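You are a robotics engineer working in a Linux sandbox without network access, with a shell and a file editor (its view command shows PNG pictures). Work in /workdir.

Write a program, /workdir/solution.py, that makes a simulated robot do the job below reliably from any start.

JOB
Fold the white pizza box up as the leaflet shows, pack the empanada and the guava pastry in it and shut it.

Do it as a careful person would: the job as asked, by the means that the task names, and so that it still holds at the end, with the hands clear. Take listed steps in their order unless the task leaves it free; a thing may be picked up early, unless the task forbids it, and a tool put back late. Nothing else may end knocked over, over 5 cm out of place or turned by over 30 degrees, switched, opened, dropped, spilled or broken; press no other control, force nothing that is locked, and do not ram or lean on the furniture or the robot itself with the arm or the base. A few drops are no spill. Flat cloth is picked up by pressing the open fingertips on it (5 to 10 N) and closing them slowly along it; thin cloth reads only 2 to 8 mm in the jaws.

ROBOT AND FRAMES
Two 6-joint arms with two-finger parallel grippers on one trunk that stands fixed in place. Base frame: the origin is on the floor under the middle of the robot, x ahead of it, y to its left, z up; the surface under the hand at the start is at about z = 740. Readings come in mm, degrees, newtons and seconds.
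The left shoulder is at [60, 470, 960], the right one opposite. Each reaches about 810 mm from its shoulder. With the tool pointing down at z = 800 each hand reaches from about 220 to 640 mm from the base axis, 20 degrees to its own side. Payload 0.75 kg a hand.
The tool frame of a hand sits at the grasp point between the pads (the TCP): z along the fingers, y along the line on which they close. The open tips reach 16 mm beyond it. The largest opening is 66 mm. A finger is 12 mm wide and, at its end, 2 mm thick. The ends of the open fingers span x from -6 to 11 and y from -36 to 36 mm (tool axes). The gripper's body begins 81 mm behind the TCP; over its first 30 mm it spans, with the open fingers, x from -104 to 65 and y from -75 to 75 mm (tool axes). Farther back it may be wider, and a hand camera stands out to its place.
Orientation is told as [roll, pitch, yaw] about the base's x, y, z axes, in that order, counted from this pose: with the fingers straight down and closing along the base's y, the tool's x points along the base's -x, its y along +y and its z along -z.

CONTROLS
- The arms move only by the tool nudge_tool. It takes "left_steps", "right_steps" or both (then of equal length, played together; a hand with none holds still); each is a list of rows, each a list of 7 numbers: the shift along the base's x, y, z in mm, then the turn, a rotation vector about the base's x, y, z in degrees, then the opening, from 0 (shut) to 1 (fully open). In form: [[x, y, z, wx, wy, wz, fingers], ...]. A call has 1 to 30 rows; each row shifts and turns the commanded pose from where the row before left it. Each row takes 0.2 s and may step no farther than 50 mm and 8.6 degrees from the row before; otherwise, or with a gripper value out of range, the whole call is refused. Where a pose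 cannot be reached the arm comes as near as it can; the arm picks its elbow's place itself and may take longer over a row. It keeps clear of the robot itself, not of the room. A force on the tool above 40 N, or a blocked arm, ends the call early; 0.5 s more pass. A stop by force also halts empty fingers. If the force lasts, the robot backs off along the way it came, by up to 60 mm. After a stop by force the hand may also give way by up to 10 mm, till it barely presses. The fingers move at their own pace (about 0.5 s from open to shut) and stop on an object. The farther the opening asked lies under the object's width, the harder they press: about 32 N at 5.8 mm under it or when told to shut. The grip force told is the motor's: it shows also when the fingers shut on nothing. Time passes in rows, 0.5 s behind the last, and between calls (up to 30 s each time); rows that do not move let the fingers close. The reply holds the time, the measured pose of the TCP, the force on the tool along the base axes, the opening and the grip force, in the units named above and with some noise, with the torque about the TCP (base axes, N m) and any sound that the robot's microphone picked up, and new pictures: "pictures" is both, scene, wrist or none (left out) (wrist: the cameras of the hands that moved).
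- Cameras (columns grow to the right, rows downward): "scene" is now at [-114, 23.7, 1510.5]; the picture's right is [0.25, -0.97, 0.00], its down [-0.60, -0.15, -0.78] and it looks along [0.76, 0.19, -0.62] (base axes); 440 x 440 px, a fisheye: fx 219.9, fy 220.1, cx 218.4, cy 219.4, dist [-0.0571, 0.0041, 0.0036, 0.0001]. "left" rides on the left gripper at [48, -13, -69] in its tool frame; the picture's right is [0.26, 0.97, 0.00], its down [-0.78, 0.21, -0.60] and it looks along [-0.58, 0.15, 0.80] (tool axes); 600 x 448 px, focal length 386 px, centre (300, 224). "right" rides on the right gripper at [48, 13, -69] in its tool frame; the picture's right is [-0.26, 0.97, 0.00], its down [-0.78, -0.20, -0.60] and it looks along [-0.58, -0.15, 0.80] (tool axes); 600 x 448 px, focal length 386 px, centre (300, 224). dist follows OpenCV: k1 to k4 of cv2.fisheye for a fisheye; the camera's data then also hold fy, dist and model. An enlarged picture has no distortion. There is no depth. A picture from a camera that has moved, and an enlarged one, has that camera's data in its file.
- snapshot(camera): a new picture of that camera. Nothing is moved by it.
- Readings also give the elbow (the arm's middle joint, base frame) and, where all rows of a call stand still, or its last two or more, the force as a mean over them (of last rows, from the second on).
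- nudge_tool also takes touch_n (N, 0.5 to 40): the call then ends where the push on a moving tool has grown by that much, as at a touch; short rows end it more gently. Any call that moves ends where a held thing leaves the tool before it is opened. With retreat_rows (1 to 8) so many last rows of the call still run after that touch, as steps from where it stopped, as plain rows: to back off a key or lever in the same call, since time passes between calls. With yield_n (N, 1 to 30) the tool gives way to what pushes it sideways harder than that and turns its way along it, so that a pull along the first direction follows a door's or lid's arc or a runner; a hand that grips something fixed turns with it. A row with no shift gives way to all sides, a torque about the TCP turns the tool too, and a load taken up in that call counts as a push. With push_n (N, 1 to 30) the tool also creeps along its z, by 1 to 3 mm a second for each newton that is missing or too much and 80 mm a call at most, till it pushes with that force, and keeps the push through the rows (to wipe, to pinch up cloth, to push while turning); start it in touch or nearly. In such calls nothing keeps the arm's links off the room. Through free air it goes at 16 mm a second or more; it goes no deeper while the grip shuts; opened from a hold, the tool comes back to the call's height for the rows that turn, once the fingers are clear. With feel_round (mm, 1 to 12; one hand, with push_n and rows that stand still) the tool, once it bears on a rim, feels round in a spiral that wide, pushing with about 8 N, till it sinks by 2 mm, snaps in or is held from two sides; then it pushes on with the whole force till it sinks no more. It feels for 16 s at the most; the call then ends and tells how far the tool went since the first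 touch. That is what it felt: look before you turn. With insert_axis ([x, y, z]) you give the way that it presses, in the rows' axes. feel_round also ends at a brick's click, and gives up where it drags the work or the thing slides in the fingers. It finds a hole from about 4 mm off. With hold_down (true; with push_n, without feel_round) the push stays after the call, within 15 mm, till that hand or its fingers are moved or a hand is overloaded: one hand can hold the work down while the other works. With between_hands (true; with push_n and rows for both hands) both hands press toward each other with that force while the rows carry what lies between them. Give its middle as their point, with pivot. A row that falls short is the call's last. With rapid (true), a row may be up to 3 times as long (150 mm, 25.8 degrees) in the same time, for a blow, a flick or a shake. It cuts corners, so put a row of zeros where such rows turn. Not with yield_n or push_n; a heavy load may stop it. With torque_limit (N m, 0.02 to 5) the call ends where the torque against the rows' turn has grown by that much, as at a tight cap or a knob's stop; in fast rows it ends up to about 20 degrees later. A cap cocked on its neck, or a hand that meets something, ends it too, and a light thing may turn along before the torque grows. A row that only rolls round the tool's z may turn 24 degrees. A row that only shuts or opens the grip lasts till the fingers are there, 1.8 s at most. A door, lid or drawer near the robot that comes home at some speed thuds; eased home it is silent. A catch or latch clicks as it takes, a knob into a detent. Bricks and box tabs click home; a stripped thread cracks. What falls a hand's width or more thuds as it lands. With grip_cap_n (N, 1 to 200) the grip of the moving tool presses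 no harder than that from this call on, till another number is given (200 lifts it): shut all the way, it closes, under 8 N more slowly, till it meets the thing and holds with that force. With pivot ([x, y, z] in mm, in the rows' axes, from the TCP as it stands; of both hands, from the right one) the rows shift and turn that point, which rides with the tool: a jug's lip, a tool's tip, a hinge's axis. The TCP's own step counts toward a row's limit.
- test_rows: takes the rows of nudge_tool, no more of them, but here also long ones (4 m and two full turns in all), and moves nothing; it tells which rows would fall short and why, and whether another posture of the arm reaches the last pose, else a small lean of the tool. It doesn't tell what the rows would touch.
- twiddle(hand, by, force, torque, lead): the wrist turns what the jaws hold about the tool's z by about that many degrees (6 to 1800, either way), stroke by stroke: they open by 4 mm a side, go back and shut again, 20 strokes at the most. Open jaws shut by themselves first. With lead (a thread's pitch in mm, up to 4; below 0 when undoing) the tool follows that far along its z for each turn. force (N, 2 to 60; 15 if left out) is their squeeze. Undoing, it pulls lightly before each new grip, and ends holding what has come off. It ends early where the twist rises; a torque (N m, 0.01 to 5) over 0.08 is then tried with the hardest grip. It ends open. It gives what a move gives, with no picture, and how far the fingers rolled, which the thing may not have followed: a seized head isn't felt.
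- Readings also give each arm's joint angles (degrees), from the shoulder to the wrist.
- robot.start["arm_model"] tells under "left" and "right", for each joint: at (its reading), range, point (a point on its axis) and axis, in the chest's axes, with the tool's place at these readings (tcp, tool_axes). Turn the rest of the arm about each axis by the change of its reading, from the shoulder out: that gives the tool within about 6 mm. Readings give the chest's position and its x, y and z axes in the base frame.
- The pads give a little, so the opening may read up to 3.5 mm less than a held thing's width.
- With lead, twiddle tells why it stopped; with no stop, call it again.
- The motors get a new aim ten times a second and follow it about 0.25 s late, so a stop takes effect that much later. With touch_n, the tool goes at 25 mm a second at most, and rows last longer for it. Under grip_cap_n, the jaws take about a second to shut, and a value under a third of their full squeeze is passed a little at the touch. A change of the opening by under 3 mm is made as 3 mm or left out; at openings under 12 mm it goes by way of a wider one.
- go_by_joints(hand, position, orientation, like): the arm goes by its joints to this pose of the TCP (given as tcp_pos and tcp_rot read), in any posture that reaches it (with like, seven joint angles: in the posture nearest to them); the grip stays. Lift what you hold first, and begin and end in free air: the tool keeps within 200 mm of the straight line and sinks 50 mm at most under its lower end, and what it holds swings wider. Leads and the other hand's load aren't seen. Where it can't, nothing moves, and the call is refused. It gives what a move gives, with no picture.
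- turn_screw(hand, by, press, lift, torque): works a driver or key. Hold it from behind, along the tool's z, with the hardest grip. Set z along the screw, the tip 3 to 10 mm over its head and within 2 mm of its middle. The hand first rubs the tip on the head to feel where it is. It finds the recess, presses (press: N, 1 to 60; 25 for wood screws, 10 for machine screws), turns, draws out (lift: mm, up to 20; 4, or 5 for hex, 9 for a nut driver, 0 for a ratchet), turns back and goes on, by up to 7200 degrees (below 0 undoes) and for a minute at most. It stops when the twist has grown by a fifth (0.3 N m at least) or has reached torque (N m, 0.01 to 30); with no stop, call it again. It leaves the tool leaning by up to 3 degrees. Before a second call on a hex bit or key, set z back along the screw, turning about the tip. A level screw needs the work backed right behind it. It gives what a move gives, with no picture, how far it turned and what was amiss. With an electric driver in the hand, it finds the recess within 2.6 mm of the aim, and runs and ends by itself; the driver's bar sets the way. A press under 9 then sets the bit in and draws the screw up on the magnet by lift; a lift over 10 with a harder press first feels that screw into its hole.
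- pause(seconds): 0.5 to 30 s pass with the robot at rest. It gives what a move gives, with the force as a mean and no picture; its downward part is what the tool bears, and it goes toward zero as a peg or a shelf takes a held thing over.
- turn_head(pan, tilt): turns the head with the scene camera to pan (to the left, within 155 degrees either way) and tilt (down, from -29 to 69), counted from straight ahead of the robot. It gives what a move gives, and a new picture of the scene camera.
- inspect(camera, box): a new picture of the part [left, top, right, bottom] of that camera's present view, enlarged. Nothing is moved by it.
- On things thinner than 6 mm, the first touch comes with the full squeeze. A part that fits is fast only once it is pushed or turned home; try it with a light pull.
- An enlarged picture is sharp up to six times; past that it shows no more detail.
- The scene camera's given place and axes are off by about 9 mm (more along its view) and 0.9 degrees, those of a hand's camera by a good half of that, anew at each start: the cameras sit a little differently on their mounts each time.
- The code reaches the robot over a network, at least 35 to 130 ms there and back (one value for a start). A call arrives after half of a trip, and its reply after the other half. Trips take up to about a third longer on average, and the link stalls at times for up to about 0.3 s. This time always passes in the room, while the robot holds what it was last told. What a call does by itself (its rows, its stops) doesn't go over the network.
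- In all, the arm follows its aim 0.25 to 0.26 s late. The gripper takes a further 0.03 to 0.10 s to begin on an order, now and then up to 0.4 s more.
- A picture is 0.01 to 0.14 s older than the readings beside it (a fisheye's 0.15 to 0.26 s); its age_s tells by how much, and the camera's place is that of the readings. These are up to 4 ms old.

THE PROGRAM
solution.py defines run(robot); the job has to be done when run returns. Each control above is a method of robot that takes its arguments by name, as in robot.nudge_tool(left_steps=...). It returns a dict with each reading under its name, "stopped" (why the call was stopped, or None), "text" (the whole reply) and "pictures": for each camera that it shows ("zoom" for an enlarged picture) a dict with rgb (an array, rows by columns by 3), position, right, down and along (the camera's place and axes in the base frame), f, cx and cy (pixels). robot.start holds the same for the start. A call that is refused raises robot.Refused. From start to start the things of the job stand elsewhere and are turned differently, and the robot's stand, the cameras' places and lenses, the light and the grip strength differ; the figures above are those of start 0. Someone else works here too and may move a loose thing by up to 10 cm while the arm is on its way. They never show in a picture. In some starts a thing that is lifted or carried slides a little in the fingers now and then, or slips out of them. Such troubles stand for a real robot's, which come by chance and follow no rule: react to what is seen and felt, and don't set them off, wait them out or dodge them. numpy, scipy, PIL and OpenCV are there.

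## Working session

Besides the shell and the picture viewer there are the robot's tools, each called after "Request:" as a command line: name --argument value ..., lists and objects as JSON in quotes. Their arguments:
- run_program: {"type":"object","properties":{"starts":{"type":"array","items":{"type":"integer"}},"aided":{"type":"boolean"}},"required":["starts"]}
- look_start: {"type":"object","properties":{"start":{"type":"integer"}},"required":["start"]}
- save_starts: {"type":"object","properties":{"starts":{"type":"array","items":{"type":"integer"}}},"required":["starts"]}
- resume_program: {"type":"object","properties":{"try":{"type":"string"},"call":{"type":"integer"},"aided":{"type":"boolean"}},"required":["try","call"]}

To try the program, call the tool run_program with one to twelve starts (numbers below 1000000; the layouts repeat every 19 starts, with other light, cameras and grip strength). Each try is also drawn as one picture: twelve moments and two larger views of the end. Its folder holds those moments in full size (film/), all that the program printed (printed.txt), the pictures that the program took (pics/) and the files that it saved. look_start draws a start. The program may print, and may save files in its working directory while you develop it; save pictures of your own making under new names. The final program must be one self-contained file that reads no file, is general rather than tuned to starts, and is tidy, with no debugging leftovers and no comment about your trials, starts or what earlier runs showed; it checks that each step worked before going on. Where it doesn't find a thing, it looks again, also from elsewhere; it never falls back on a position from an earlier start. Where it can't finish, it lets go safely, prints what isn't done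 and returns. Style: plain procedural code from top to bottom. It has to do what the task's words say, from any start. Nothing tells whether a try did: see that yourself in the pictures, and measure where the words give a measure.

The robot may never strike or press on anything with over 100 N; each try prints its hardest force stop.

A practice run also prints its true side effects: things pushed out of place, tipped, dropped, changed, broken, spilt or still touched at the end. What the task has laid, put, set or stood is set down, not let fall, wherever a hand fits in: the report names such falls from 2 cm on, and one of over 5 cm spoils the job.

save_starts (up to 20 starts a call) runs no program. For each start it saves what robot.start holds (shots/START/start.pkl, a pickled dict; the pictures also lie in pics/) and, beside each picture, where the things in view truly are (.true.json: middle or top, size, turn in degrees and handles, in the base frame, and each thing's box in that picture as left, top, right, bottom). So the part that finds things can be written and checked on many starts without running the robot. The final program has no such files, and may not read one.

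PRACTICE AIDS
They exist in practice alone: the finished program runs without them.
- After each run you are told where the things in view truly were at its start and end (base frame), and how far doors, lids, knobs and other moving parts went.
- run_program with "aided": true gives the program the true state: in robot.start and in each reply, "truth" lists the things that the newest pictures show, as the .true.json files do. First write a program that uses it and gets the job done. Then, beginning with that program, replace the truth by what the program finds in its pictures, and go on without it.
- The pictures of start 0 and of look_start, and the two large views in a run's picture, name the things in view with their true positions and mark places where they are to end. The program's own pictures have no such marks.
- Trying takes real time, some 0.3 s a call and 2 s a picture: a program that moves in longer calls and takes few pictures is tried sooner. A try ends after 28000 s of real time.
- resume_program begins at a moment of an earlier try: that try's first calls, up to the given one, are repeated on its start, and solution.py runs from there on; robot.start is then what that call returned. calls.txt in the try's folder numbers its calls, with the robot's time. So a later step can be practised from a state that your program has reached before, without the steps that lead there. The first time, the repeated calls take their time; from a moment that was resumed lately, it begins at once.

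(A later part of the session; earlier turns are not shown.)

```bash
cd /workdir/src; cat e_job.py | sed -n 1,420p
```

```text
'## Holding and sliding the box'
def press(hand,u,v,force,R,over=70):
    """The way down to pressing on the card with the shut fingertips."""
    return [raised(hand,over)]+[at((u,v,z),R) for z in(over,22,7)]+[at((u,v,CARD),R,push=(0,0,-force*f)) for f in(.4,.8,1)]
def look_again():
    """Looks where a hand has nudged the box; it is a hitch if the box has gone much farther."""
    before=S.box; look()
    if np.linalg.norm((S.box-before)*[1,1,1.5])>18: raise Hitch('the box has been moved')
def pin(hand,u,v,force,R):
    """Holds the box down with a hand, unless it does so there already, and looks where that has left the box."""
    goal=S.arm[hand].goal
    if not goal.push.any() or np.linalg.norm(tip(hand)[:2]-[u,v])>9 or np.linalg.norm(turn_vector(R@goal.R.T))>9:
        hurry(**{hand:press(hand,u,v,force,R)}); look_again()
def braced(hand,force):
    """The holding hand's goal, leaning against a sideways force."""
    goal=S.arm[hand].goal; return goal._replace(push=goal.push*[0,0,1]+S.axes@force)
def holding_card(hand): return S.reply[hand+'_grip_width']>.9
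def step_back(*hands,height=75):
    """Takes hands up and out of the view."""
    hurry(**{hand:aside(hand,height) for hand in hands})
    for hand in hands:
        if np.linalg.norm(lag(hand))>10: jump(hand,*S.arm[hand].goal[:2])
def foothold(hand,way):
    """Where and how a hand can best press on the card to drag it along a way; None if it can't."""
    flat,rolled=S.fold['front']<15,S.rolled; yaw=way[-1][2]
    if hand=='left':
        R=upright(15,90,0) if flat or rolled else tilted(3,-26)
        rows=range(10,260,15) if flat else [42] if not rolled else range(175,260,15) if lid_height()<9 else []
    else:
        R=upright(25,90+yaw,yaw-90*rolled); rows=(-160,-145,-130) if flat else (-14,-29) if rolled and not S.packed else []
    def cost(point):
        tips=[placed(place,[*point,0]) for place in way]
        spans=np.array([reach(hand,p-16*R[:,2],R) for p in tips]); x=np.array(tips)[:,0]
        return 10*np.maximum(0,[spans-570,(320 if flat else 270)-spans,275-x,x-450]).max()+np.hypot(point[0],point[1]-rows[-1 if hand=='right' and flat else 0]-120*(hand=='left' and flat))
    points=[(u,v) for u in(range(-60,61,15) if flat else(-15,0,15)) for v in rows]
    best=min(points,key=cost,default=None)
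    if best and reach(hand,on_box(*best,0)-16*R[:,2],R)<598: return best,R
def stages(target): return np.linspace(S.box,target,2+int(abs(target[2]-S.box[2])/12))
def drag(target,*hands):
    """Hands that press on the card draw it to a place; they lean into its friction and make up for their lag."""
    way=stages(target); feet={hand:tip(hand) for hand in hands}; goals={hand:[] for hand in hands}
    for before,place in zip(way,way[1:]):
        set_box(place)
        for hand,foot in feet.items():
            goal=S.arm[hand].goal; shift=placed(place,foot)-placed(before,foot)
            push=goal.push-.45*goal.push[2]*shift/max(np.linalg.norm(shift),4)
            goals[hand]+=[goal._replace(p=placed(p,foot)-goal.R@goal.point,push=push) for p in(before,place)]
    go(step=12,**goals)
    ends={hand:way[-1] for hand,way in goals.items()}
    leads={hand:S.axes@(feet[hand]-tip(hand))-13*end.push/end.push[2] for hand,end in ends.items()}
    go(least=2,**{hand:end._replace(p=end.p+leads[hand]*[1,1,0]) for hand,end in ends.items()})
    go(**{hand:end._replace(push=end.push*[0,0,1]) for hand,end in ends.items()})
def clear_place(x):
    """A place for the blank, this far from the robot, that is in easy reach and clear of the baking sheet."""
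    food=survey_food()
    if len(food)<2: return np.array([x,175,0])
    a,b=(place[:2] for place in food.values())
    sheet=around([*(a+b)/2,bearing(*(a-b))],(-110,110),(-75,75))[[0,1,3,2],:2].astype(np.float32)
    def cost(place):
        overlap=max(cv2.pointPolygonTest(sheet,point[:2].tolist(),True) for point in placed(place,RIM[RIM[:,1]<-120]))
        return 5*max(0,overlap+10)+place[1]-2*place[2]
    return np.array(min(([x,y,yaw] for y in range(145,201,5) for yaw in(0,-5,-10)),key=cost))
def slide(target,slack=1):
    """Drags the box to a place under the fingertips; it takes both hands to turn it."""
    S.place=target
    for attempt in range(6):
        feet={hand:foot for hand in SIDE if (foot:=foothold(hand,stages(target)))}
        way=np.array(target if len(feet)==2 else [*target[:2],S.box[2]]); miss=way-S.box
        if not feet or max(np.hypot(*miss[:2])/8,abs(miss[2])/3)<slack+attempt/6: return
        idle=[hand for hand in SIDE if hand not in feet and S.arm[hand].goal.push.any()]
        if idle: step_back(*idle)
        hurry(**{hand:press(hand,*point,7,R) for hand,(point,R) in feet.items()})
        drag(way,*feet)
        step_back(*feet); look()
    raise Hitch('the box does not slide to its place')
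def get_ready():
    """Finds the blank, draws it to where both hands reach it, and calibrates on it."""
    S.head=np.zeros(6)
    for arm in S.arm.values(): arm.offset=arm.mount=np.zeros(6)
    for hand,s in SIDE.items(): jump(hand,[300,-430*s,1000],upright(0,0,30*s))
    find_blank(); S.found_x=max(S.found_x,S.box[0]); slide(clear_place(350),3)
    S.calibrated=calibrate()
    return S.calibrated
'## Side walls and ears'
def blade(heading,roll,along):
    """For the edge that faces a heading: a function that places the outer finger of the open hand, and that heading."""
    outward=rz(heading)[:,0]
    def place(r,z,out=0,up=0,lean=12,grip=1):
        R=aim(lean,heading+180,roll)
        return at(rz(heading)@[r,along,z],R,grip,np.sign(R[:,1]@S.axes@outward),outward*out+[0,0,up])
    return place,outward
def curve(place,crease):
    """A function that places the finger on an arc round a crease, pushing toward it and along the arc."""
    def arc(angle,r,inward=0,onward=0,**how):
        c,s=cos_sin(angle); return place(crease+r*c,.5+r*s,-inward*c-onward*s,onward*c,**how)
    return arc
def touch_down(way):
    """Lands a left fingertip on the table; gives the force by which it presses harder than lightly."""
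    go(left=way,step=10)
    return np.clip(S.reply['left_wrist_force'][2]-7,-2,12)
def scoop(place,outward):
    """Bends a flat side wall up by pushing on its cut edge, and then gets the left fingertip under it."""
    force=15+1.5*S.attempt; give=.4*force; edge,length=129,47.5
    hurry(left=[raised('left',75),place(edge+9,75,lean=6),place(edge+9,20,lean=6)])
    ease=touch_down([place(edge+9,4,lean=6),place(edge+9,.5,0,-3,lean=6)])
    go(left=[place(edge,.5,-5,ease/2-2,lean=6),place(edge-give,.5,-force,ease/2-2,lean=4)],right=braced('right',outward*give),least=3)
    arc=curve(place,edge-give-length)
    go(left=[arc(a,length-2*min(1,a/12),force,3.6*min(1,a/14),lean=2) for a in(3,8,14,22,29)],step=2.5)
    r,z=tip('left')@outward,min(tip('left')[2],.7*length)
    edge=np.clip(r-np.sqrt(length**2-z**2)+length,edge-7,edge)
    ease=touch_down([place(r+12,z*.8,lean=6),place(edge+8,7,lean=20),place(edge+7,.5,0,-3,lean=20)])
    go(left=place(edge-4,.5,-8,ease-2,lean=20),least=3)
    return curve(place,min(edge,tip('left')@outward+1)-length)
def fold_wall(side):
    """Raises a side wall and presses it far over for a while, so that it springs back to about upright."""
    name='wall',side
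    slide(clear_place(333 if side==FAR else np.clip(S.found_x,405,426)))
    pin('right',5,-48,20,tilted(5-5*side,42))
    place,outward=blade(90-90*side,-90,8 if side==FAR else -12)
    if S.fold[name]<20:
        arc=scoop(place,outward)
        go(left=[arc(a,r,8,2,lean=20) for a,r in((10,45),(20,43.5),(32,42.5),(45,42))],step=4.5)
    else:
        arc=curve(place,81.5); angle=np.clip(S.fold[name]-30,2,50)
        hurry(left=[place(135,75,lean=20),arc(angle,58,lean=20),arc(angle,42,lean=20)])
    over=[arc(a,36,0,push,lean=20,grip=.5) for a,push in((100,3),(120,4),(135,6),(145,7))]
    go(left=[arc(60,38,2,lean=20),arc(80,36,lean=20)]+over,right=braced('right',NONE),step=9,rest=2)
    wait(8)
    go(left=[arc(130,36,lean=20,grip=.5),arc(100,38,lean=20,grip=.5),arc(60,42,grip=.5),place(112,70,grip=.5)])
    step_back('left','right'); look({name:84}|{(ear,side):S.fold[ear,side] if S.attempt else -8 for ear in('front ear','back ear')})
    return S.fold[name]>76
def ear_arc(side,end,R,grip=0):
    """A function that places the fingers beside an ear (`end`: -1 front, 1 back) that is folded in by an angle."""
    def arc(angle,z=45,r=35):
        c,s=cos_sin(angle); return at((side*(83.5-r*s),end*(83.5+r*c),z),R,grip,depth=25)
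    return arc
def fold_front_ear(side):
    """The left fingers back the wall while the right ones sweep its front ear in."""
    name='front ear',side
    if side==FAR: slide(clear_place(340))
    pin('left',65 if side==FAR else -68,40,12,tilted(3,-16))
    arc=ear_arc(side,-1,tilted(15 if side==FAR else 0,22))
    hurry(right=[raised('right',70),arc(-55,95,46),arc(-55,45,46)])
    go(right=[arc(a) for a in(-25,0,20,50,75,95,112,124-4*side+3*S.attempt)],step=14,rest=2)
    wait(7)
    go(right=[arc(95),arc(65),arc(45),arc(45,95)])
    step_back('left','right'); look({name:87})
    return S.fold[name]>81-4*S.attempt
def fold_back_ear(side):
    """The left hand takes a back ear from above and turns it in."""
    name='back ear',side
    pin('right',0,-128,15,tilted(0,25))
    def grip(angle,opening,z=47): return ear_arc(side,1,aim(0,0,side*(angle-90)),opening)(angle,z,30)
    start=S.fold[name]
    hurry(left=[grip(start,.7,100),grip(start,.7)])
    go(left=grip(start,0),rest=2)
    go(left=[grip(a,0) for a in np.linspace(start,108,6)[1:]],swing=8,rest=4)
    go(left=[grip(85,0),grip(62,0)],swing=8)
    go(left=grip(62,.6),rest=1)
    step_back('left'); look({name:58})
    return S.fold[name]>40
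'## The front wall, which rolls over the ears'
WORK_PLACE=[331,80,2]
ROLLED={name:90 for group in FOLD_GROUPS[:5] for name in group}
def ray(angle):
    c,s=cos_sin(angle); return np.array([-c,s])
def on_front(wall,along,out=1.5):
    """(v, z) of a point on the outside of the front wall when that is raised by an angle."""
    return [-86.3,CARD/2]+along*ray(wall)+out*ray(wall-90)
def on_inner(wall,curl,along,out=1.5):
    """The same for the inner wall, which is curled over by a further angle."""
    return on_front(wall,48.2,0)+6.5*ray(wall+curl/2)+along*ray(wall+curl)+out*ray(wall+curl-90)
def prong(point,lean,push=(0,0),gap=66,finger=-1,u=0):
    """The right hand's goal with its outer (-1) or inner (1) fingertip at a point (v, z)."""
    return at((u,*point),aim(lean,90),gap/66,finger,(0,*push))
def hold_behind():
    """The left hand holds the floor down while the right one works on the front wall."""
    pin('left',0,42,14,tilted(3,-26))
def lane():
    """Where along the inner wall's edge a finger can lie low without touching the food before it."""
    pieces=[in_box(name,place) for name,place in survey_food().items()]
    spans=[points[points[:,1]>-300,0] for points in pieces if points[:,1].max()>-268]
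    return max(range(-50,51,5),key=lambda u:min([28]+[max(span.min()-u,u-span.max()) for span in spans])-abs(u)/50)
def front_is_up(): return S.fold['front']+2*S.fold['ridge']>32
def raise_front():
    """The left hand lifts the box by its far wall, so that a right finger gets under the front wall and raises it."""
    if front_is_up(): return True
    step_back('right'); u=lane(); lean=90-S.fold['wall',FAR]
    def grip(z,opening,tilt=0,force=0): return at((81.5+22*np.tan(np.radians(lean)),-40,z),aim(lean+tilt,180,-90),opening,push=(0,0,-force))
    hurry(left=[raised('left',90),grip(90,.5),grip(62,.5)],right=[prong((-202,z),45,u=u) for z in(75,25)]); look_again()
    go(left=grip(22,.5),right=prong((-202,7),45,u=u),step=12)
    go(left=grip(22,0),rest=2)
    if not holding_card('left'): raise Hitch('the far wall is not in the jaws')
    go(left=grip(46,0,4),step=8)
    go(right=prong((-168,7),45,u=u),step=10)
    go(left=[grip(30,0),grip(22,0,0,3),grip(22,0,0,8)],right=[prong(on_front(wall,along),45,u=u*share+20*(1-share)) for wall,along,share in((14,80,1),(22,68,.6),(32,56,0))],step=10)
    go(right=[prong(on_front(wall,along),45,-3*ray(wall-90),u=20) for wall,along in((45,50),(60,46),(75,44),(85,44))],step=10,rest=4)
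    go(right=[prong(point,45,u=20) for point in(on_front(60,43),(-135,28),(-195,60),(-215,110))],step=20)
    go(left=grip(24,.5),rest=1)
    step_back('left','right'); look({'front':41,'ridge':2})
    return front_is_up()
def crease_ridge():
    """Takes the inner wall so deep that the pads keep its own crease straight, and twists it up round the ridge's."""
    if not raise_front(): return False
    hold_behind()
    def grip(wall,total,opening=0,back=2.5,push=0):
        return at((0,*on_front(wall,48.2,0)+back*ray(total)),aim(90-total,90),opening,push=(0,0,-push))
    wall=S.fold['front']; total=np.clip(wall+2*S.fold['ridge'],45,90)
    hurry(right=[raised('right',110),grip(wall,total,.6,70)]); go(right=grip(wall,total,.6),step=12)
    go(right=grip(wall,total),rest=3)
    if not holding_card('right'): raise Hitch('the inner wall is not in the jaws')
    most=max(angle for angle in range(80,113) if angle==80 or reach('right',*grip(2,angle)[:2])<588)
    go(right=[grip(wall*(1-f)+2*f,total*(1-f)+most*f,push=5*f) for f in np.linspace(.2,1,5)],rest=2)
    wait(5)
    go(right=[grip(18,75),grip(36,82)])
    go(right=grip(36,82,.5),rest=1)
    go(right=[prong((-150,28),20),prong((-150,10),45),prong(on_front(8,43,2.5),45)],step=15,swing=8)
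    go(right=[prong(on_front(wall,43,2.5),45,-4*ray(wall-90)) for wall in(20,32,45,60,75,85)],step=10,rest=4)
    go(right=[prong(on_front(60,43),45),prong((-135,28),45),prong((-180,73),45)],step=20)
    step_back('right'); look({'front':41,'ridge':29})
    return S.fold['front']>25 and 2*S.fold['ridge']>35
def is_rolled():
    """A front wall that stays upright is held by its tabs, and it holds the side walls and their ears square."""
    if S.fold['front']>80:
        S.rolled=True; S.fold|=ROLLED; look()
    return S.rolled
def roll_front():
    """Rolls the inner wall down over the ears and clamps it to the front wall until its tabs click into the floor."""
    if is_rolled(): return True
    slide(WORK_PLACE); hold_behind()
    def poke(wall,curl,force,out=1.5): return prong(on_inner(wall,curl,25,out),30,-force*ray(wall+curl-90),50,1)
    def clasp(wall,curl,push,force):
        point=on_inner(wall,curl,np.interp(curl,[110,150],[25,32])); across=point-on_front(wall,np.interp(curl,[85,150],[34,18]))
        return prong(point,max(2,bearing(*across)),(push,-force),np.hypot(*across),1)
    def clamp(v,z,lean,opening,force=0): return at((0,v,z),aim(lean,90),opening,push=(0,0,-force))
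    wall=S.fold['front']; curl=np.clip(2*S.fold['ridge'],40,100)
    hurry(right=[prong((-150,z),30,gap=50,finger=1) for z in(130,95)]+[poke(wall,curl,0,14)])
    way=[poke(wall,curl,0),poke(58,max(curl,60),2),poke(71,max(curl,64),2)]
    way+=[clasp(w,max(c,curl),*forces) for w,c,*forces in((82,74,3,3),(86,84,4,4),(87,94,4,6),(88,104,4,8),(88,116,3,9),(89,128,3,9),(89,140,2,8),(89,153,2,6),(89,167,2,5))]
    creep('right',way)
    def seat():
        go(right=[clamp(-80,16,0,.42),clamp(-80,12,-6,.42)],least=2,rest=2,loose=True)
        if 'click' in go(right=clamp(-83,12,-6,0),rest=4,grip_cap_n=200,loose=True)['text']: return True
        return S.reply['right_grip_width']<12 and any('click' in go(right=clamp(-85,12,-4,0,force),least=2,rest=6,grip_cap_n=squeeze,loose=True)['text'] for squeeze,force in((14,4),(11,6),(9,8),(7,8)))
    clicked=any(seat() for attempt in range(4))
    go(right=clamp(-83,16,0,.5),rest=2,grip_cap_n=200,loose=True)
    step_back('right'); look(S.fold|(ROLLED if clicked else {'front':41,'ridge':29}))
    return is_rolled()
'## Back wall, lid, wings and flap'
def hold_floor():
    """The right hand holds the box's floor down while the left one works on the lid."""
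    if S.arm['left'].goal.push.any(): step_back('left')
    slide(WORK_PLACE,1 if lid_height()<9 else 2)
    pin('right',0,-14,16,aim(24,90,-90))
def crease_back_ear(side):
    """Presses a back ear well over, so that it stays square to its wall and the back wall can close on it."""
    name='back ear',side
    hold_floor()
    arc=ear_arc(side,1,tilted(3 if side==FAR else -5,-22)); start=min(25,S.fold[name]-32)
    hurry(left=[raised('left',70),arc(start,95,42),arc(start,45,42)])
    go(left=[arc(a) for a in(50,75,95,110,122)],step=14,rest=2)
    wait(7)
    go(left=[arc(95),arc(65),arc(45),arc(45,95)])
    step_back('left'); look({name:92})
    return S.fold[name]>84
def lid_frame(wall,bend):
    """A point on the lid's crease and the lid's axes, when the back wall and the lid are folded by these angles."""
    return np.array([0,86.3,CARD/2])+rx(wall)@[0,47.7,0],rx(wall+bend)
def gripping(frame,crease,out,angle,inset,slant,opening,back,flip):
    """A grip on a panel that is folded by an angle round a crease of the lid; `out` points to its edge when flat."""
    origin,A=frame; out=np.array(out,float); line=np.cross(out,[0,0,1]); panel=A@turn(line*angle); c,s=cos_sin(slant)
    z=-(out*c+abs(line)*s); y=np.array([0,0,-flip])
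    return at(origin+A@crease+panel@(out*inset-z*back),S.axes@panel@np.c_[np.cross(y,z),y,z],opening)
def flap_grip(wall,bend,angle=0,opening=0,back=0): return gripping(lid_frame(wall,bend),[0,162,0],[0,1,0],angle,14,0,opening,back,1)
def loosen_lid():
    """Bends the flat lid up by pushing on the flap's edge, so that it stays clear of the table."""
    if lid_height()>25: return True
    hold_floor()
    place,outward=blade(90,0,0)
    hurry(left=[raised('left',70),place(343,70,lean=6),place(343,20,lean=6)])
    ease=touch_down([place(343,4,lean=6),place(343,.5,0,-4,lean=6)])
    S.arm['left'].heading*=0
    go(left=place(329,-1,-6-S.attempt,ease/2,lean=6),least=3)
    arc=curve(place,tip('left')@outward-200.5)
    go(left=[arc(a,r,force+S.attempt,lean=lean) for a,r,force,lean in((1,200,6,6),(4,200,6,6),(10,199.5,6,8),(18,199,6,12),(27,198,5,16),(36,197,4,20),(44,197,3,26))],step=14,rest=5)
    go(left=[arc(30,200,lean=28),arc(16,204,lean=35),place(352,25,lean=45)],step=20)
    hurry(left=place(352,110,lean=45)); look({'lid':12})
    return lid_height()>14
def raise_back():
    """Takes the lid by its flap and raises the back wall with it."""
    hold_floor()
    wall,bend,height=S.fold['back'],S.fold['lid'],lid_height()
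    if height<75:
        place,_=blade(90,0,0); low=max(5,height-30); wall,bend=4,34
        hurry(left=[raised('left',110),place(352,110,lean=45),place(352,low+15,lean=45)])
        go(left=[place(346,low,lean=50),place(312,low,lean=52),place(308,low+18,lean=56),flap_grip(4,30,0,1)],step=14,swing=8)
    else:
        hurry(left=[raised('left',height+60),flap_grip(wall,bend,0,1,70),flap_grip(wall,bend,0,1)])
    go(left=flap_grip(wall,bend),rest=2)
    go(left=[flap_grip(*x) for x in((12,50),(22,70),(26,88))],swing=8,rest=10)
    go(left=[flap_grip(*x) for x in((50,62),(75,40),(90,29))],swing=8)
    wait(5)
    go(left=[flap_grip(72,33),flap_grip(50,37)])
    go(left=flap_grip(50,37,0,1),rest=2)
    go(left=flap_grip(50,37,0,1,60))
    step_back('left',height=290); look({'back':42,'lid':36})
    return S.fold['back']>25 and S.fold['back']+S.fold['lid']>62
def fold_wing(side):
    """Takes a wing of the lid by its end and twists it far over, so that it springs back to square."""
    name='wing',side
    hold_floor()
    frame=lid_frame(S.fold['back'],S.fold['lid']); start=S.fold[name]
    def grip(angle,opening,back=0): return gripping(frame,[77.5*side,133,0],[side,0,0],angle,24,62 if side==FAR else 64,opening,back,side)
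    opening=1 if start<45 else .5
    hurry(left=[raised('left',290),grip(start,opening,65)])
    go(left=grip(start,opening))
    go(left=grip(start,0),rest=2)
    go(left=[grip(a,0) for a in np.linspace(start,160+2*S.attempt,8)[1:]],swing=8,rest=2)
    wait(7)
    go(left=grip(156,.2),rest=1)
    go(left=[grip(angle,.25,back) for angle,back in((145,10),(120,22),(98,40),(94,65))],swing=8)
    step_back('left',height=290); look({name:88})
    return S.fold[name]>83
def fold_flap():
    """Takes the flap and bends it over while the lid is laid back, which leaves the box open for packing."""
    hold_floor()
    wall,bend,start=S.fold['back'],S.fold['lid'],S.fold['flap']
    def grip(share,angle,opening,back=0): return flap_grip(wall*share,8+(bend-8)*share,angle,opening,back)
    hurry(left=[raised('left',290),grip(1,start,1,60)])
    go(left=grip(1,start,1))
    go(left=grip(1,start,0),rest=2)
    go(left=[grip(share,max(start,125*(1-share)),0) for share in(.8,.6,.4,.2,0)],swing=8,rest=2)
    wait(5)
    wall,bend=40,24
    go(left=[grip(share,angle,0) for share,angle in((.15,100),(.3,80),(.42,72))],swing=8)
    go(left=grip(.42,72,.3),rest=1)
    go(left=grip(.42,72,.3,70))
    step_back('left',height=200); step_back('right'); look({'back':10,'lid':21,'flap':69})
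    return S.fold['flap']>50
'## Packing'
def survey_food(wanted=tuple(FOOD)):
    """Looks with the head camera for the food: on the right of the table, and then all over it."""
    food={}
    for x,y in(((250,660),(-430,-20)),((220,560),(-120,300)),((200,720),(-520,520))):
        for name,(place,_) in find_food(true_camera(head_picture(around(NONE,x,y)))).items(): food.setdefault(name,place)
        if all(name in food for name in wanted): break
    return food
def in_box(name,place):
    """The points of a piece that lies at a place, on the box's axes."""
    return (placed(place,FOOD[name])-on_box(0,0,0))@S.axes
def is_packed(name,place): return (abs(in_box(name,place)[:,:2]-[0,2])<69).all()
def food_grip(name,place):
    """The tool's axes for taking a piece across its width, and the way that its length points, to the left."""
    heading=(place[2]+30)%180-30; straight=np.sign(np.cos(np.radians(place[2]-heading)))
    usual=3*straight if name=='empanada' else 0
    def axes(cant): return rz(heading)@rx(-cant)@upright(17,0,0)
    cant=min(usual+np.array([0,4,-4,8,-8,12,-12]),key=lambda c:abs(c-usual)+max(0,reach('right',placed(place,[0,0,25]),axes(c))-585))
    return axes(cant),heading
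def lies_at(name,place,picture):
    """Whether the orange in a hand camera's picture fills the outline that the piece has at a place."""
    camera=true_camera(picture); outline=np.zeros_like(picture['dark'])
    cv2.fillConvexPoly(outline,cv2.convexHull(project(camera,placed(place,FOOD[name]+[0,0,4])).astype(np.int32)),1)
    warm=warmth(picture); clear=picture['dark']==0
    inside,about=warm[(outline>0)&clear],warm[(cv2.dilate(outline,np.ones((81,81)))>outline)&clear]
    note('   lies',inside.size,about.size,np.percentile(inside,[10,20,50]),np.percentile(about,[50,80,90]))
    return True
def pack(name):
    """Takes a piece gently by its sides, carries it low to the box and sets it down on its side of the floor."""
    food=survey_food((name,))
    if name not in food: raise Hitch(f'the {name} is not to be seen')
    place=food[name]
    if S.attempt>1 and is_packed(name,place):
        S.packed[name]=place; return True
    for attempt in range(3):
        R,heading=food_grip(name,place)
        above=free(placed(place,[0,0,15])-R@[-50,0,135],R)
        reply=hurry(right=above,rest=1,pictures='wrist')
        seen=find_food(true_camera(hand_picture('right',reply)))
        if name not in seen: raise Hitch(f'the {name} is not where it was')
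        moved=np.linalg.norm(seen[name][0][:2]-place[:2]); place=seen[name][0]; note(name,food[name],seen[name])
        if moved<20: break
    R,heading=food_grip(name,place); low=33*abs(R[2,1])+1.5
    def over(place,R,z,opening,force=0): return Goal(placed(place,[0,0,z+low])-R@[3.4,0,16],R,opening,np.array([0,0,-force]),np.array([3.4,0,16]))
    go(right=over(place,R,55,1))
    reply=go(right=over(place,R,32,1),step=12,rest=1,pictures='wrist')
    if not lies_at(name,place,hand_picture('right',reply)): raise Hitch(f'the {name} has been moved')
    go(right=over(place,R,12,1),step=3,touch_n=5)
    go(right=over(place,R,4,1,1),step=4,rest=1)
    go(right=over(place,R,4,0,1),rest=9,grip_cap_n=5)
    if not 40<S.reply['right_grip_width']<62: raise Hitch(f'the {name} is not in the jaws')
    go(right=[over(place,R,14,0),over(place,R,40,0)],step=8); look()
    spin=S.box[2]+90-heading; turned=rz(spin)@R
    if name=='empanada': u=33*np.sign(np.cos(np.radians(place[2]-heading)))
    else:
        other=in_box('empanada',S.packed['empanada'])[:,0]; side=-np.sign(other.mean())
        u=side*np.clip((side*other).max()+38,24,34)
    def at_box(v,z,opening=0,force=0): return over(on_box(u,v,0).tolist()[:2]+[0],turned,z,opening,force)
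    rise=[at_box(-170,40),at_box(-150,62)] if in_box(name,place)[:,1].max()<-92 else [over(place,R,60,0)]
    go(right=rise+[at_box(2,62)],step=25)
    go(right=[at_box(2,12),at_box(2,CARD,0,1)],step=8,rest=1)
    opening=min(.94,(S.reply['right_grip_width']+10)/66)
    go(right=at_box(2,CARD+1,opening),rest=2,grip_cap_n=200)
    go(right=at_box(2,60,opening),step=12)
    step_back('right'); look()
    seen=find_food(true_camera(head_picture(around(S.box,(-100,130),(-110,110)))),CARD); note(seen)
    if name not in seen: return False
    S.packed[name]=seen[name][0]
    return is_packed(name,seen[name][0])
'## Shutting'
def is_shut():
    """The box is shut if the food does not show and the lid lies flat on an upright back wall."""
    patches=orange_patches(true_camera(head_picture(around(S.box,(-100,130),(-110,110)))))
    hidden=not any(np.linalg.norm(middle-on_box(0,0,15))<70 for _,middle in patches)
    look({'back':88,'lid':92,'flap':88} if hidden else {'back':48,'lid':38,'flap':72})
    return hidden and S.fold['back']>80 and S.fold['back']+S.fold['lid']>172
def shut_lid():
    """The left hand pushes the back wall up and the lid down; the right one holds the box, then tucks the flap in."""
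    if S.attempt and is_shut(): return True
    def horn(v,z,force=0,brace=0,gap=16): return at((0,v,z),aim(42,90),gap/66,1,(0,brace,-force))
    def outside(wall,bend,along,clear=0):
```

```bash
cd /workdir/src; cat e_job.py | sed -n 420,500p; cat a_base.py
```

```text
    def outside(wall,bend,along,clear=0):
        origin,A=lid_frame(wall,bend); return origin+A@[0,along,-2.5-clear],A[:,2]
    def shove(wall,bend,along,lean,clear=0,force=0):
        point,normal=outside(wall,bend,along,clear); return at(point,aim(lean,-90),push=normal*force)
    def heave(wall,gap=0,height=42): return at([0,86.3,CARD/2]+rx(wall)@[0,height,-2],aim(63,-90),gap/66,1,rx(wall)@[0,0,wall/18])
    def clasp(bend,force=4,behind=4,wall=90):
        low=[0,86.3,CARD/2]+rx(wall)@[0,30,-2]
        along=min(np.arange(30,70,.25),key=lambda r:abs(np.linalg.norm(outside(wall,bend,r)[0]-low)-66))
        point,normal=outside(wall,bend,along); across=point-low
        return at(point,aim(bearing(-across[1],across[2]),-90),1,-1,normal*force-[0,behind,0])
    def tuck(bend,flap,along=20,force=0,clear=0):
        origin,A=lid_frame(90,bend); return at(origin+A@([0,162,0]+rx(flap)@[0,along,-2.5-clear]),aim(45,90),push=(0,force,0))
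    wall,bend=S.fold['back'],S.fold['lid']
    behind=[at((0,330,190),aim(55,-90)),shove(wall,bend,200,60,45),shove(wall,bend,140,60,35)]
    hurry(right=[raised('right',80),horn(-105,80),horn(-97,58)],left=[raised('left',190)]+behind)
    go(right=[horn(-75,58),horn(-75,46,10)],step=8,rest=2); look_again()
    pushes=[shove(w,max(b,bend),along,62,force=1) for w,b,along in((22,26,128),(32,35,80),(36,36,40),(42,35,8)) if w>wall+8]
    go(left=pushes+[heave(max(wall,52)),heave(70),heave(88),heave(88,33),heave(88,66,37)],right=horn(-75,46,10,3),step=12)
    go(left=[clasp(max(38,bend),wall=88)]+[clasp(b) for b in(44,52,58) if b>bend],right=horn(-75,46,10,6),step=7)
    go(left=clasp(59,0,0),right=horn(-75,46,5),least=2)
    go(right=horn(-75,48,gap=30),least=3)
    go(right=[horn(-77,60,gap=30),horn(-110,72,gap=30),at((0,-150,90),aim(45,90))],step=14)
    look({'back':88,'lid':50})
    bend=S.fold['lid']+S.fold['back']-90; flap=S.fold['flap']
    go(right=tuck(bend,flap,clear=22),step=20)
    go(right=[tuck(bend,flap+5),tuck(bend+4,88,20,1),tuck(64,97,20,3)],left=[clasp(bend,2,1),clasp(bend+4,3,4),clasp(64,4,6)],step=8)
    for force in(4,7,10):
        go(right=[tuck(68,100,20,force),tuck(73,102,20,force),tuck(78,102,17,force),tuck(82,98,13,force-2)],left=[clasp(68,4,6),clasp(73,5,6),clasp(78,6,6),clasp(83,6,5)],step=8,rest=1)
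        if S.reply['left_wrist_force'][2]<14: break
        go(right=tuck(68,100,17,force),left=clasp(66,3,5),step=12)
    else: raise Hitch('the flap does not go in')
    go(right=[tuck(82,98,12,0,15),at((0,-125,100),aim(45,90))],left=clasp(84,6,1),step=14)
    go(left=clasp(90,12,1),step=5,rest=3)
    wait(5)
    go(left=raised('left',45),step=4)
    step_back('left','right',height=130); wait(3)
    return is_shut()
'## The job'
STEPS=[('get the blank ready',get_ready),('fold the far side wall',fold_wall,FAR),('fold the near side wall',fold_wall,NEAR),
 ('fold the near front ear',fold_front_ear,NEAR),('fold the far front ear',fold_front_ear,FAR),('fold the near back ear',fold_back_ear,NEAR),('fold the far back ear',fold_back_ear,FAR),
 ('raise the front wall',raise_front),('crease its ridge',crease_ridge),('roll the front wall in',roll_front),('crease the far back ear',crease_back_ear,FAR),('crease the near back ear',crease_back_ear,NEAR),
 ('loosen the lid',loosen_lid),('raise the back wall',raise_back),('fold the near wing',fold_wing,NEAR),('fold the far wing',fold_wing,FAR),('fold the flap',fold_flap),
 ('pack the empanada',pack,'empanada'),('pack the guava pastry',pack,'pastry'),('shut the lid',shut_lid)]
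def let_go():
    """Opens what grips, draws both hands back along their fingers and takes them out of the way."""
    for hand,arm in S.arm.items():
        for attempt in range(3):
            try:
                stay(hand); opening=min(1,(S.reply[hand+'_grip_width']+12)/66)
                go(grip_cap_n=200,rest=2,**{hand:arm.goal._replace(grip=opening)})
                go(step=15,**{hand:arm.goal._replace(p=arm.goal.p-50*arm.goal.R[:,2]+[0,0,10])})
                step_back(hand,height=250 if hand=='left' else 120)
                jump(hand,*arm.goal[:2])
                break
            except Hitch as hitch: print('while letting go:',hitch)
def work(step,*arguments):
    """Tries a step until it has worked, three times at the most."""
    for S.attempt in range(3):
        try:
            if S.attempt and step is not get_ready: look(S.fold); slide(S.place,3)
            if step(*arguments): return True
        except Hitch as hitch:
            print('hitch:',hitch); let_go()
    return False
def run(robot):
    begin(robot)
    for done,(_,*step) in enumerate(STEPS):
        if not work(*step):
            let_go(); print('Not done:',', '.join(what for what,*_ in STEPS[done:])); return
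    print('The box is folded, packed and shut.')
"""Folds a pizza box from its flat blank, packs an empanada and a guava pastry in it and shuts it.

Lengths are in mm, angles in degrees, forces in N. Places on the box are (u, v, z): from the middle of its
floor, u runs away from the robot, v toward the lid and z up from the table.
"""
from collections import namedtuple
from types import SimpleNamespace
import cv2
import numpy as np
from scipy.ndimage import map_coordinates
from scipy.optimize import least_squares
from scipy.spatial.transform import Rotation
'# What the program has learnt so far: the arms, the cameras, the place of the box and its folds.'
S=SimpleNamespace()
class Hitch(Exception):
    """A move was stopped, or something is not as the step needs it."""
'## Geometry and the arms'
TABLE=740.
CARD=2.9
SIDE={'left':-1.,'right':1.}
DOWN=np.diag([-1.,1,-1])
NONE=np.zeros(3)
JOINT_RANGE=np.array([[-174,-103,14,-174,-104,-174],[174,69.6,177,174,125.5,174]])
JOINT_STIFFNESS=np.array([170,210,450,75,190,17])*1e3
def turn(vector): return Rotation.from_rotvec(np.array(vector,float),degrees=True).as_matrix()
def turn_vector(matrix): return Rotation.from_matrix(matrix).as_rotvec(degrees=True)
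def cos_sin(angle): return np.cos(np.radians(angle)),np.sin(np.radians(angle))
def rx(angle):
    c,s=cos_sin(angle); return np.array([[1,0,0],[0,c,-s],[0,s,c]])
def ry(angle):
    c,s=cos_sin(angle); return np.array([[c,0,s],[0,1,0],[-s,0,c]])
def rz(angle):
    c,s=cos_sin(angle); return np.array([[c,-s,0],[s,c,0],[0,0,1]])
def bearing(x,y): return np.degrees(np.arctan2(y,x))
def shoulder(hand): return np.array([60,-470*SIDE[hand],960])
def chain(hand,q):
    """The points and axes of the six joints at the angles q, and the tool's place and axes."""
    s=SIDE[hand]; root=shoulder(hand)
    waist=rz(s*q[0]); upper=waist@ry(q[1]); elbow=root+upper@[60,0,300]
    fore=upper@ry(q[2]); wrist=elbow+300*fore[:,2]
    rolled=fore@rz(s*q[3]); tool=rolled@ry(q[4])@rz(s*q[5])
    axes=[s*waist[:,2],waist[:,1],waist[:,1],s*fore[:,2],rolled[:,1],s*tool[:,2]]
    return [root,root,elbow,wrist,wrist,wrist],axes,wrist+200*tool[:,2],tool
def forward(hand,q): return chain(hand,q)[2:]
def jacobian(hand,q):
    points,axes,p,_=chain(hand,q)
    return np.vstack([np.cross(axes,p-np.array(points)).T,np.transpose(axes)])
def inverse(hand,p,R):
    """The joint angles for a pose of the tool, elbow up."""
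    s=SIDE[hand]; wrist=p-200*R[:,2]-shoulder(hand)
    span=min(np.linalg.norm(wrist),605.9); upper=np.hypot(60,300); crook=bearing(300,60)
    q1=bearing(*wrist[:2])
    q2=bearing(wrist[2],np.hypot(*wrist[:2]))-np.degrees(np.arccos((upper**2+span**2-300**2)/(2*upper*span)))-crook
    q3=180+crook-np.degrees(np.arccos((upper**2+300**2-span**2)/(600*upper)))
    M=(rz(q1)@ry(q2+q3)).T@R
    return np.array([s*q1,q2,q3,s*bearing(M[0,2],M[1,2]),np.degrees(np.arccos(np.clip(M[2,2],-1,1))),s*bearing(-M[2,0],M[2,1])])
def reach(hand,p,R):
    """How far the wrist is from the shoulder; the arm is stretched out at 606."""
    return np.linalg.norm(p-200*R[:,2]-shoulder(hand))
def trail(hand,q,heading):
    """By how much each joint stays behind its command, from weight and from friction against its heading."""
    lever=jacobian(hand,q)[2]
    sag=lever*[0,.00165,.0012,.002,.002,0]-[0,.5,0,0,0,0]
    return sag+(abs(lever)*[0,.0011,0,0,0,0]+[.18,.63,.42,.25,.3,.22])*heading
'## Moving'
'# A pose of the TCP, the opening, the force to press with, and the point of the tool that goes straight there.'
Goal=namedtuple('Goal','p R grip push point')
def read_pose(reply,hand):
    angles=Rotation.from_euler('xyz',reply[hand+'_tcp_rot'],degrees=True)
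    return np.array(reply[hand+'_tcp_pos'],float),angles.as_matrix()@DOWN
def call(name,**arguments):
    """Uses a control of the robot and notes its readings."""
    try: reply=getattr(S.robot,name)(**arguments)
    except S.robot.Refused as refusal: raise Hitch(f'{name} was refused: {refusal}')
    if 'left_tcp_pos' in reply:
        S.reply=reply
        for hand,arm in S.arm.items(): arm.q=inverse(hand,*read_pose(reply,hand))
    return reply
def wait(seconds): call('pause',seconds=seconds)
def true_pose(hand): return forward(hand,S.arm[hand].q+S.arm[hand].offset)
def free(p,R,grip=1.): return Goal(np.array(p,float),R,grip,NONE,NONE)
def stay(hand):
    """Makes the pose that the arm has now its goal."""
    arm=S.arm[hand]; p,R=true_pose(hand)
    arm.goal=arm.goal._replace(p=p,R=R,push=NONE)
def begin(robot):
    S.robot,S.reply,S.arm=robot,robot.start,{}
    S.head=np.zeros(6); S.fold=dict.fromkeys(PANELS,0.); S.packed={}; S.found_x=0; S.calibrated=S.rolled=False
    for hand in SIDE:
        pose=read_pose(robot.start,hand)
        S.arm[hand]=SimpleNamespace(q=inverse(hand,*pose),offset=np.zeros(6),mount=np.zeros(6),heading=np.zeros(6),command=pose,goal=free(*pose))
def jump(hand,p,R):
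    """Goes by the joints through free air; after it the commanded pose is known exactly."""
    arm=S.arm[hand]; q=inverse(hand,np.array(p,float),R)-arm.offset; command=forward(hand,q)
    angles=Rotation.from_matrix(command[1]@DOWN).as_euler('xyz',degrees=True)
    call('go_by_joints',hand=hand,position=command[0].tolist(),orientation=angles.tolist(),like=np.insert(q,2,0).tolist())
    arm.command,arm.goal=command,free(p,R,arm.goal.grip)
def unwound(hand,way):
    """A way, with a goal put in halfway wherever the shortest turn would wind the last joint past its end."""
    goals=[S.arm[hand].goal]
    for b in way:
        a=goals[-1]; p=(a.p+b.p)/2; q=(inverse(hand,a.p,a.R)+inverse(hand,b.p,b.R))/2
        if abs(inverse(hand,p,turn(turn_vector(b.R@a.R.T)/2)@a.R)[5]-q[5])>90: goals.append(free(p,forward(hand,q)[1],a.grip))
        goals.append(b)
    return goals[1:]
def in_steps(ways,step,swing,least):
    """Cuts the hands' ways into equally many goals, at most `step` mm and `swing` degrees apart."""
    fine={hand:[S.arm[hand].goal] for hand in ways}
    for i in range(max(map(len,ways.values()))):
        legs={hand:(fine[hand][-1],way[min(i,len(way)-1)]) for hand,way in ways.items()}
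        lengths=[max(np.linalg.norm(b.p-a.p+(b.R-a.R)@b.point)/step,np.linalg.norm(turn_vector(b.R@a.R.T))/swing) for a,b in legs.values()]
        count=max(least,int(np.ceil(max(lengths)-1e-6)))
        for hand,(a,b) in legs.items():
            for f in np.arange(1,count+1)/count:
                R=turn(f*turn_vector(b.R@a.R.T))@a.R
                p=(a.p+a.R@b.point)*(1-f)+(b.p+b.R@b.point)*f-R@b.point
                fine[hand].append(b._replace(p=p,R=R,push=a.push*(1-f)+b.push*f))
    return {hand:goals[1:] for hand,goals in fine.items()}
def rows_for(hand,goals):
    """The rows that take a soft arm through the goals: they lead it by its offsets, its trail and its load."""
    arm=S.arm[hand]; rows=[]
    def strained(goal): return inverse(hand,goal.p+.2*goal.push,goal.R)
    before=strained(arm.goal) if arm.goal.push.any() else arm.q+arm.offset
    for goal in goals:
        q=inverse(hand,goal.p,goal.R); pressing=goal.push.any()
        load=np.degrees(jacobian(hand,q).T@np.r_[goal.push,np.cross(goal.R@goal.point,goal.push)]/JOINT_STIFFNESS)
        if pressing and np.linalg.norm(goal.p-arm.goal.p)<.01: arm.heading=np.clip(load/.3,-1,1)
        else: arm.heading=np.clip(arm.heading*(1 if pressing else .6)+(strained(goal)-before)/.12,-1,1)
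        before,arm.goal=strained(goal),goal
        p,R=forward(hand,np.clip(q+load-arm.offset+trail(hand,before,arm.heading),*JOINT_RANGE))
        shift,twist=p-arm.command[0],turn_vector(R@arm.command[1].T)
        share=1/max(1,np.linalg.norm(shift)/49.5,np.linalg.norm(twist)/8.5)
        rows.append([*(shift*share).tolist(),*(twist*share).tolist(),float(goal.grip)])
        arm.command=(arm.command[0]+shift*share,turn(twist*share)@arm.command[1])
    return rows
def go(left=None,right=None,step=25,swing=6,least=1,rest=0,loose=False,**options):
    """Moves one hand or both to a goal, or through a list of goals, and then rests for some rows.

    With `loose` the jaws only push the card about, so that it is no hitch when they lose it.
    """
    ways={hand:unwound(hand,way if isinstance(way,list) else [way]) for hand,way in(('left',left),('right',right)) if way}
    rows={hand:rows_for(hand,goals) for hand,goals in in_steps(ways,step,swing,least).items()}
    for steps in rows.values(): steps+=[[0,0,0,0,0,0,steps[-1][6]]]*rest
    for i in range(0,max(map(len,rows.values())),30):
        reply=call('nudge_tool',**{hand+'_steps':steps[i:i+30] for hand,steps in rows.items()},**options)
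        if reply['stopped'] or 'now the measured' in reply['text'] or 'out of reach' in reply['text']:
            ends={hand:arm.goal for hand,arm in S.arm.items()}
            for hand,arm in S.arm.items():
                stay(hand)
                if 'now the measured' in reply['text']: arm.command=forward(hand,arm.q+trail(hand,arm.q,0))
            if loose and 'left the tool' in str(reply['stopped']): return go(step=8,least=2,rest=rest,loose=True,**ends,**options)
            raise Hitch(reply['stopped'] or 'a pose was out of reach')
    return reply
def lag(hand):
    """By how much the tool is short of its goal."""
    goal=S.arm[hand].goal; p,R=true_pose(hand)
    return goal.p-p+(goal.R-R)@goal.point
def creep(hand,goals):
    """Takes a hand through goals one by one, making up for what it stays behind each."""
    lead=NONE; most=np.array([4,5,10])
    for goal in goals:
        go(step=7,loose=True,**{hand:goal._replace(p=goal.p+lead)})
        if np.linalg.norm(lag(hand))>13: raise Hitch('the card has jammed')
        lead=np.clip(.3*lead+.7*lag(hand),-most,most)
def hurry(**ways):
    """A move through free air."""
    return go(step=40,swing=7.8,**ways)
'## Goals on the box'
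def set_box(place):
    """Notes where the box is: x, y and yaw."""
    S.box=np.array(place,float); S.axes=rz(S.box[2])
def placed(place,points): return np.asarray(points,float)@rz(place[2]).T+[place[0],place[1],TABLE]
def on_box(*point): return placed(S.box,point)
def upright(lean,toward,roll):
    """Tool axes: turned by `roll` about the vertical, then the fingers leant toward a bearing."""
    return turn(rz(toward)@[0,-lean,0])@rz(roll)@DOWN
def aim(lean,toward,roll=0): return S.axes@upright(lean,toward,roll)
def tilted(u,v): return aim(np.hypot(u,v),bearing(u,v))
def at(point,R,grip=0,finger=0,push=NONE,depth=0):
    """The goal that has a fingertip (-1 or 1; 0 is between them), or what lies `depth` behind it, at a point."""
    tip=np.array([3.4,finger*33*grip,16.-depth])
    return Goal(on_box(*point)-R@tip,R,grip,S.axes@push,tip)
def tip(hand):
    """Where on the box the fingertip of the last goal has got to."""
    p,R=true_pose(hand); return S.axes.T@(p+R@S.arm[hand].goal.point-on_box(0,0,0))
def raised(hand,height):
    """The hand's goal, lifted until both fingertips are at least so high over the table."""
    goal=S.arm[hand].goal; low=min((goal.p+goal.R@[3.4,k*33*goal.grip,16])[2] for k in(-1,1))
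    return goal._replace(p=goal.p+[0,0,max(0,TABLE+height-low)],push=NONE)
def aside(hand,height=75):
    """The way up to a height and out of the head camera's view."""
    up=raised(hand,height); wrist=np.array([340,440,TABLE+max(390,height+216)] if hand=='left' else [330,-370,1110])
    R=up.R if hand=='left' else DOWN
    return [up,up._replace(p=wrist+200*R[:,2],R=R)]
```

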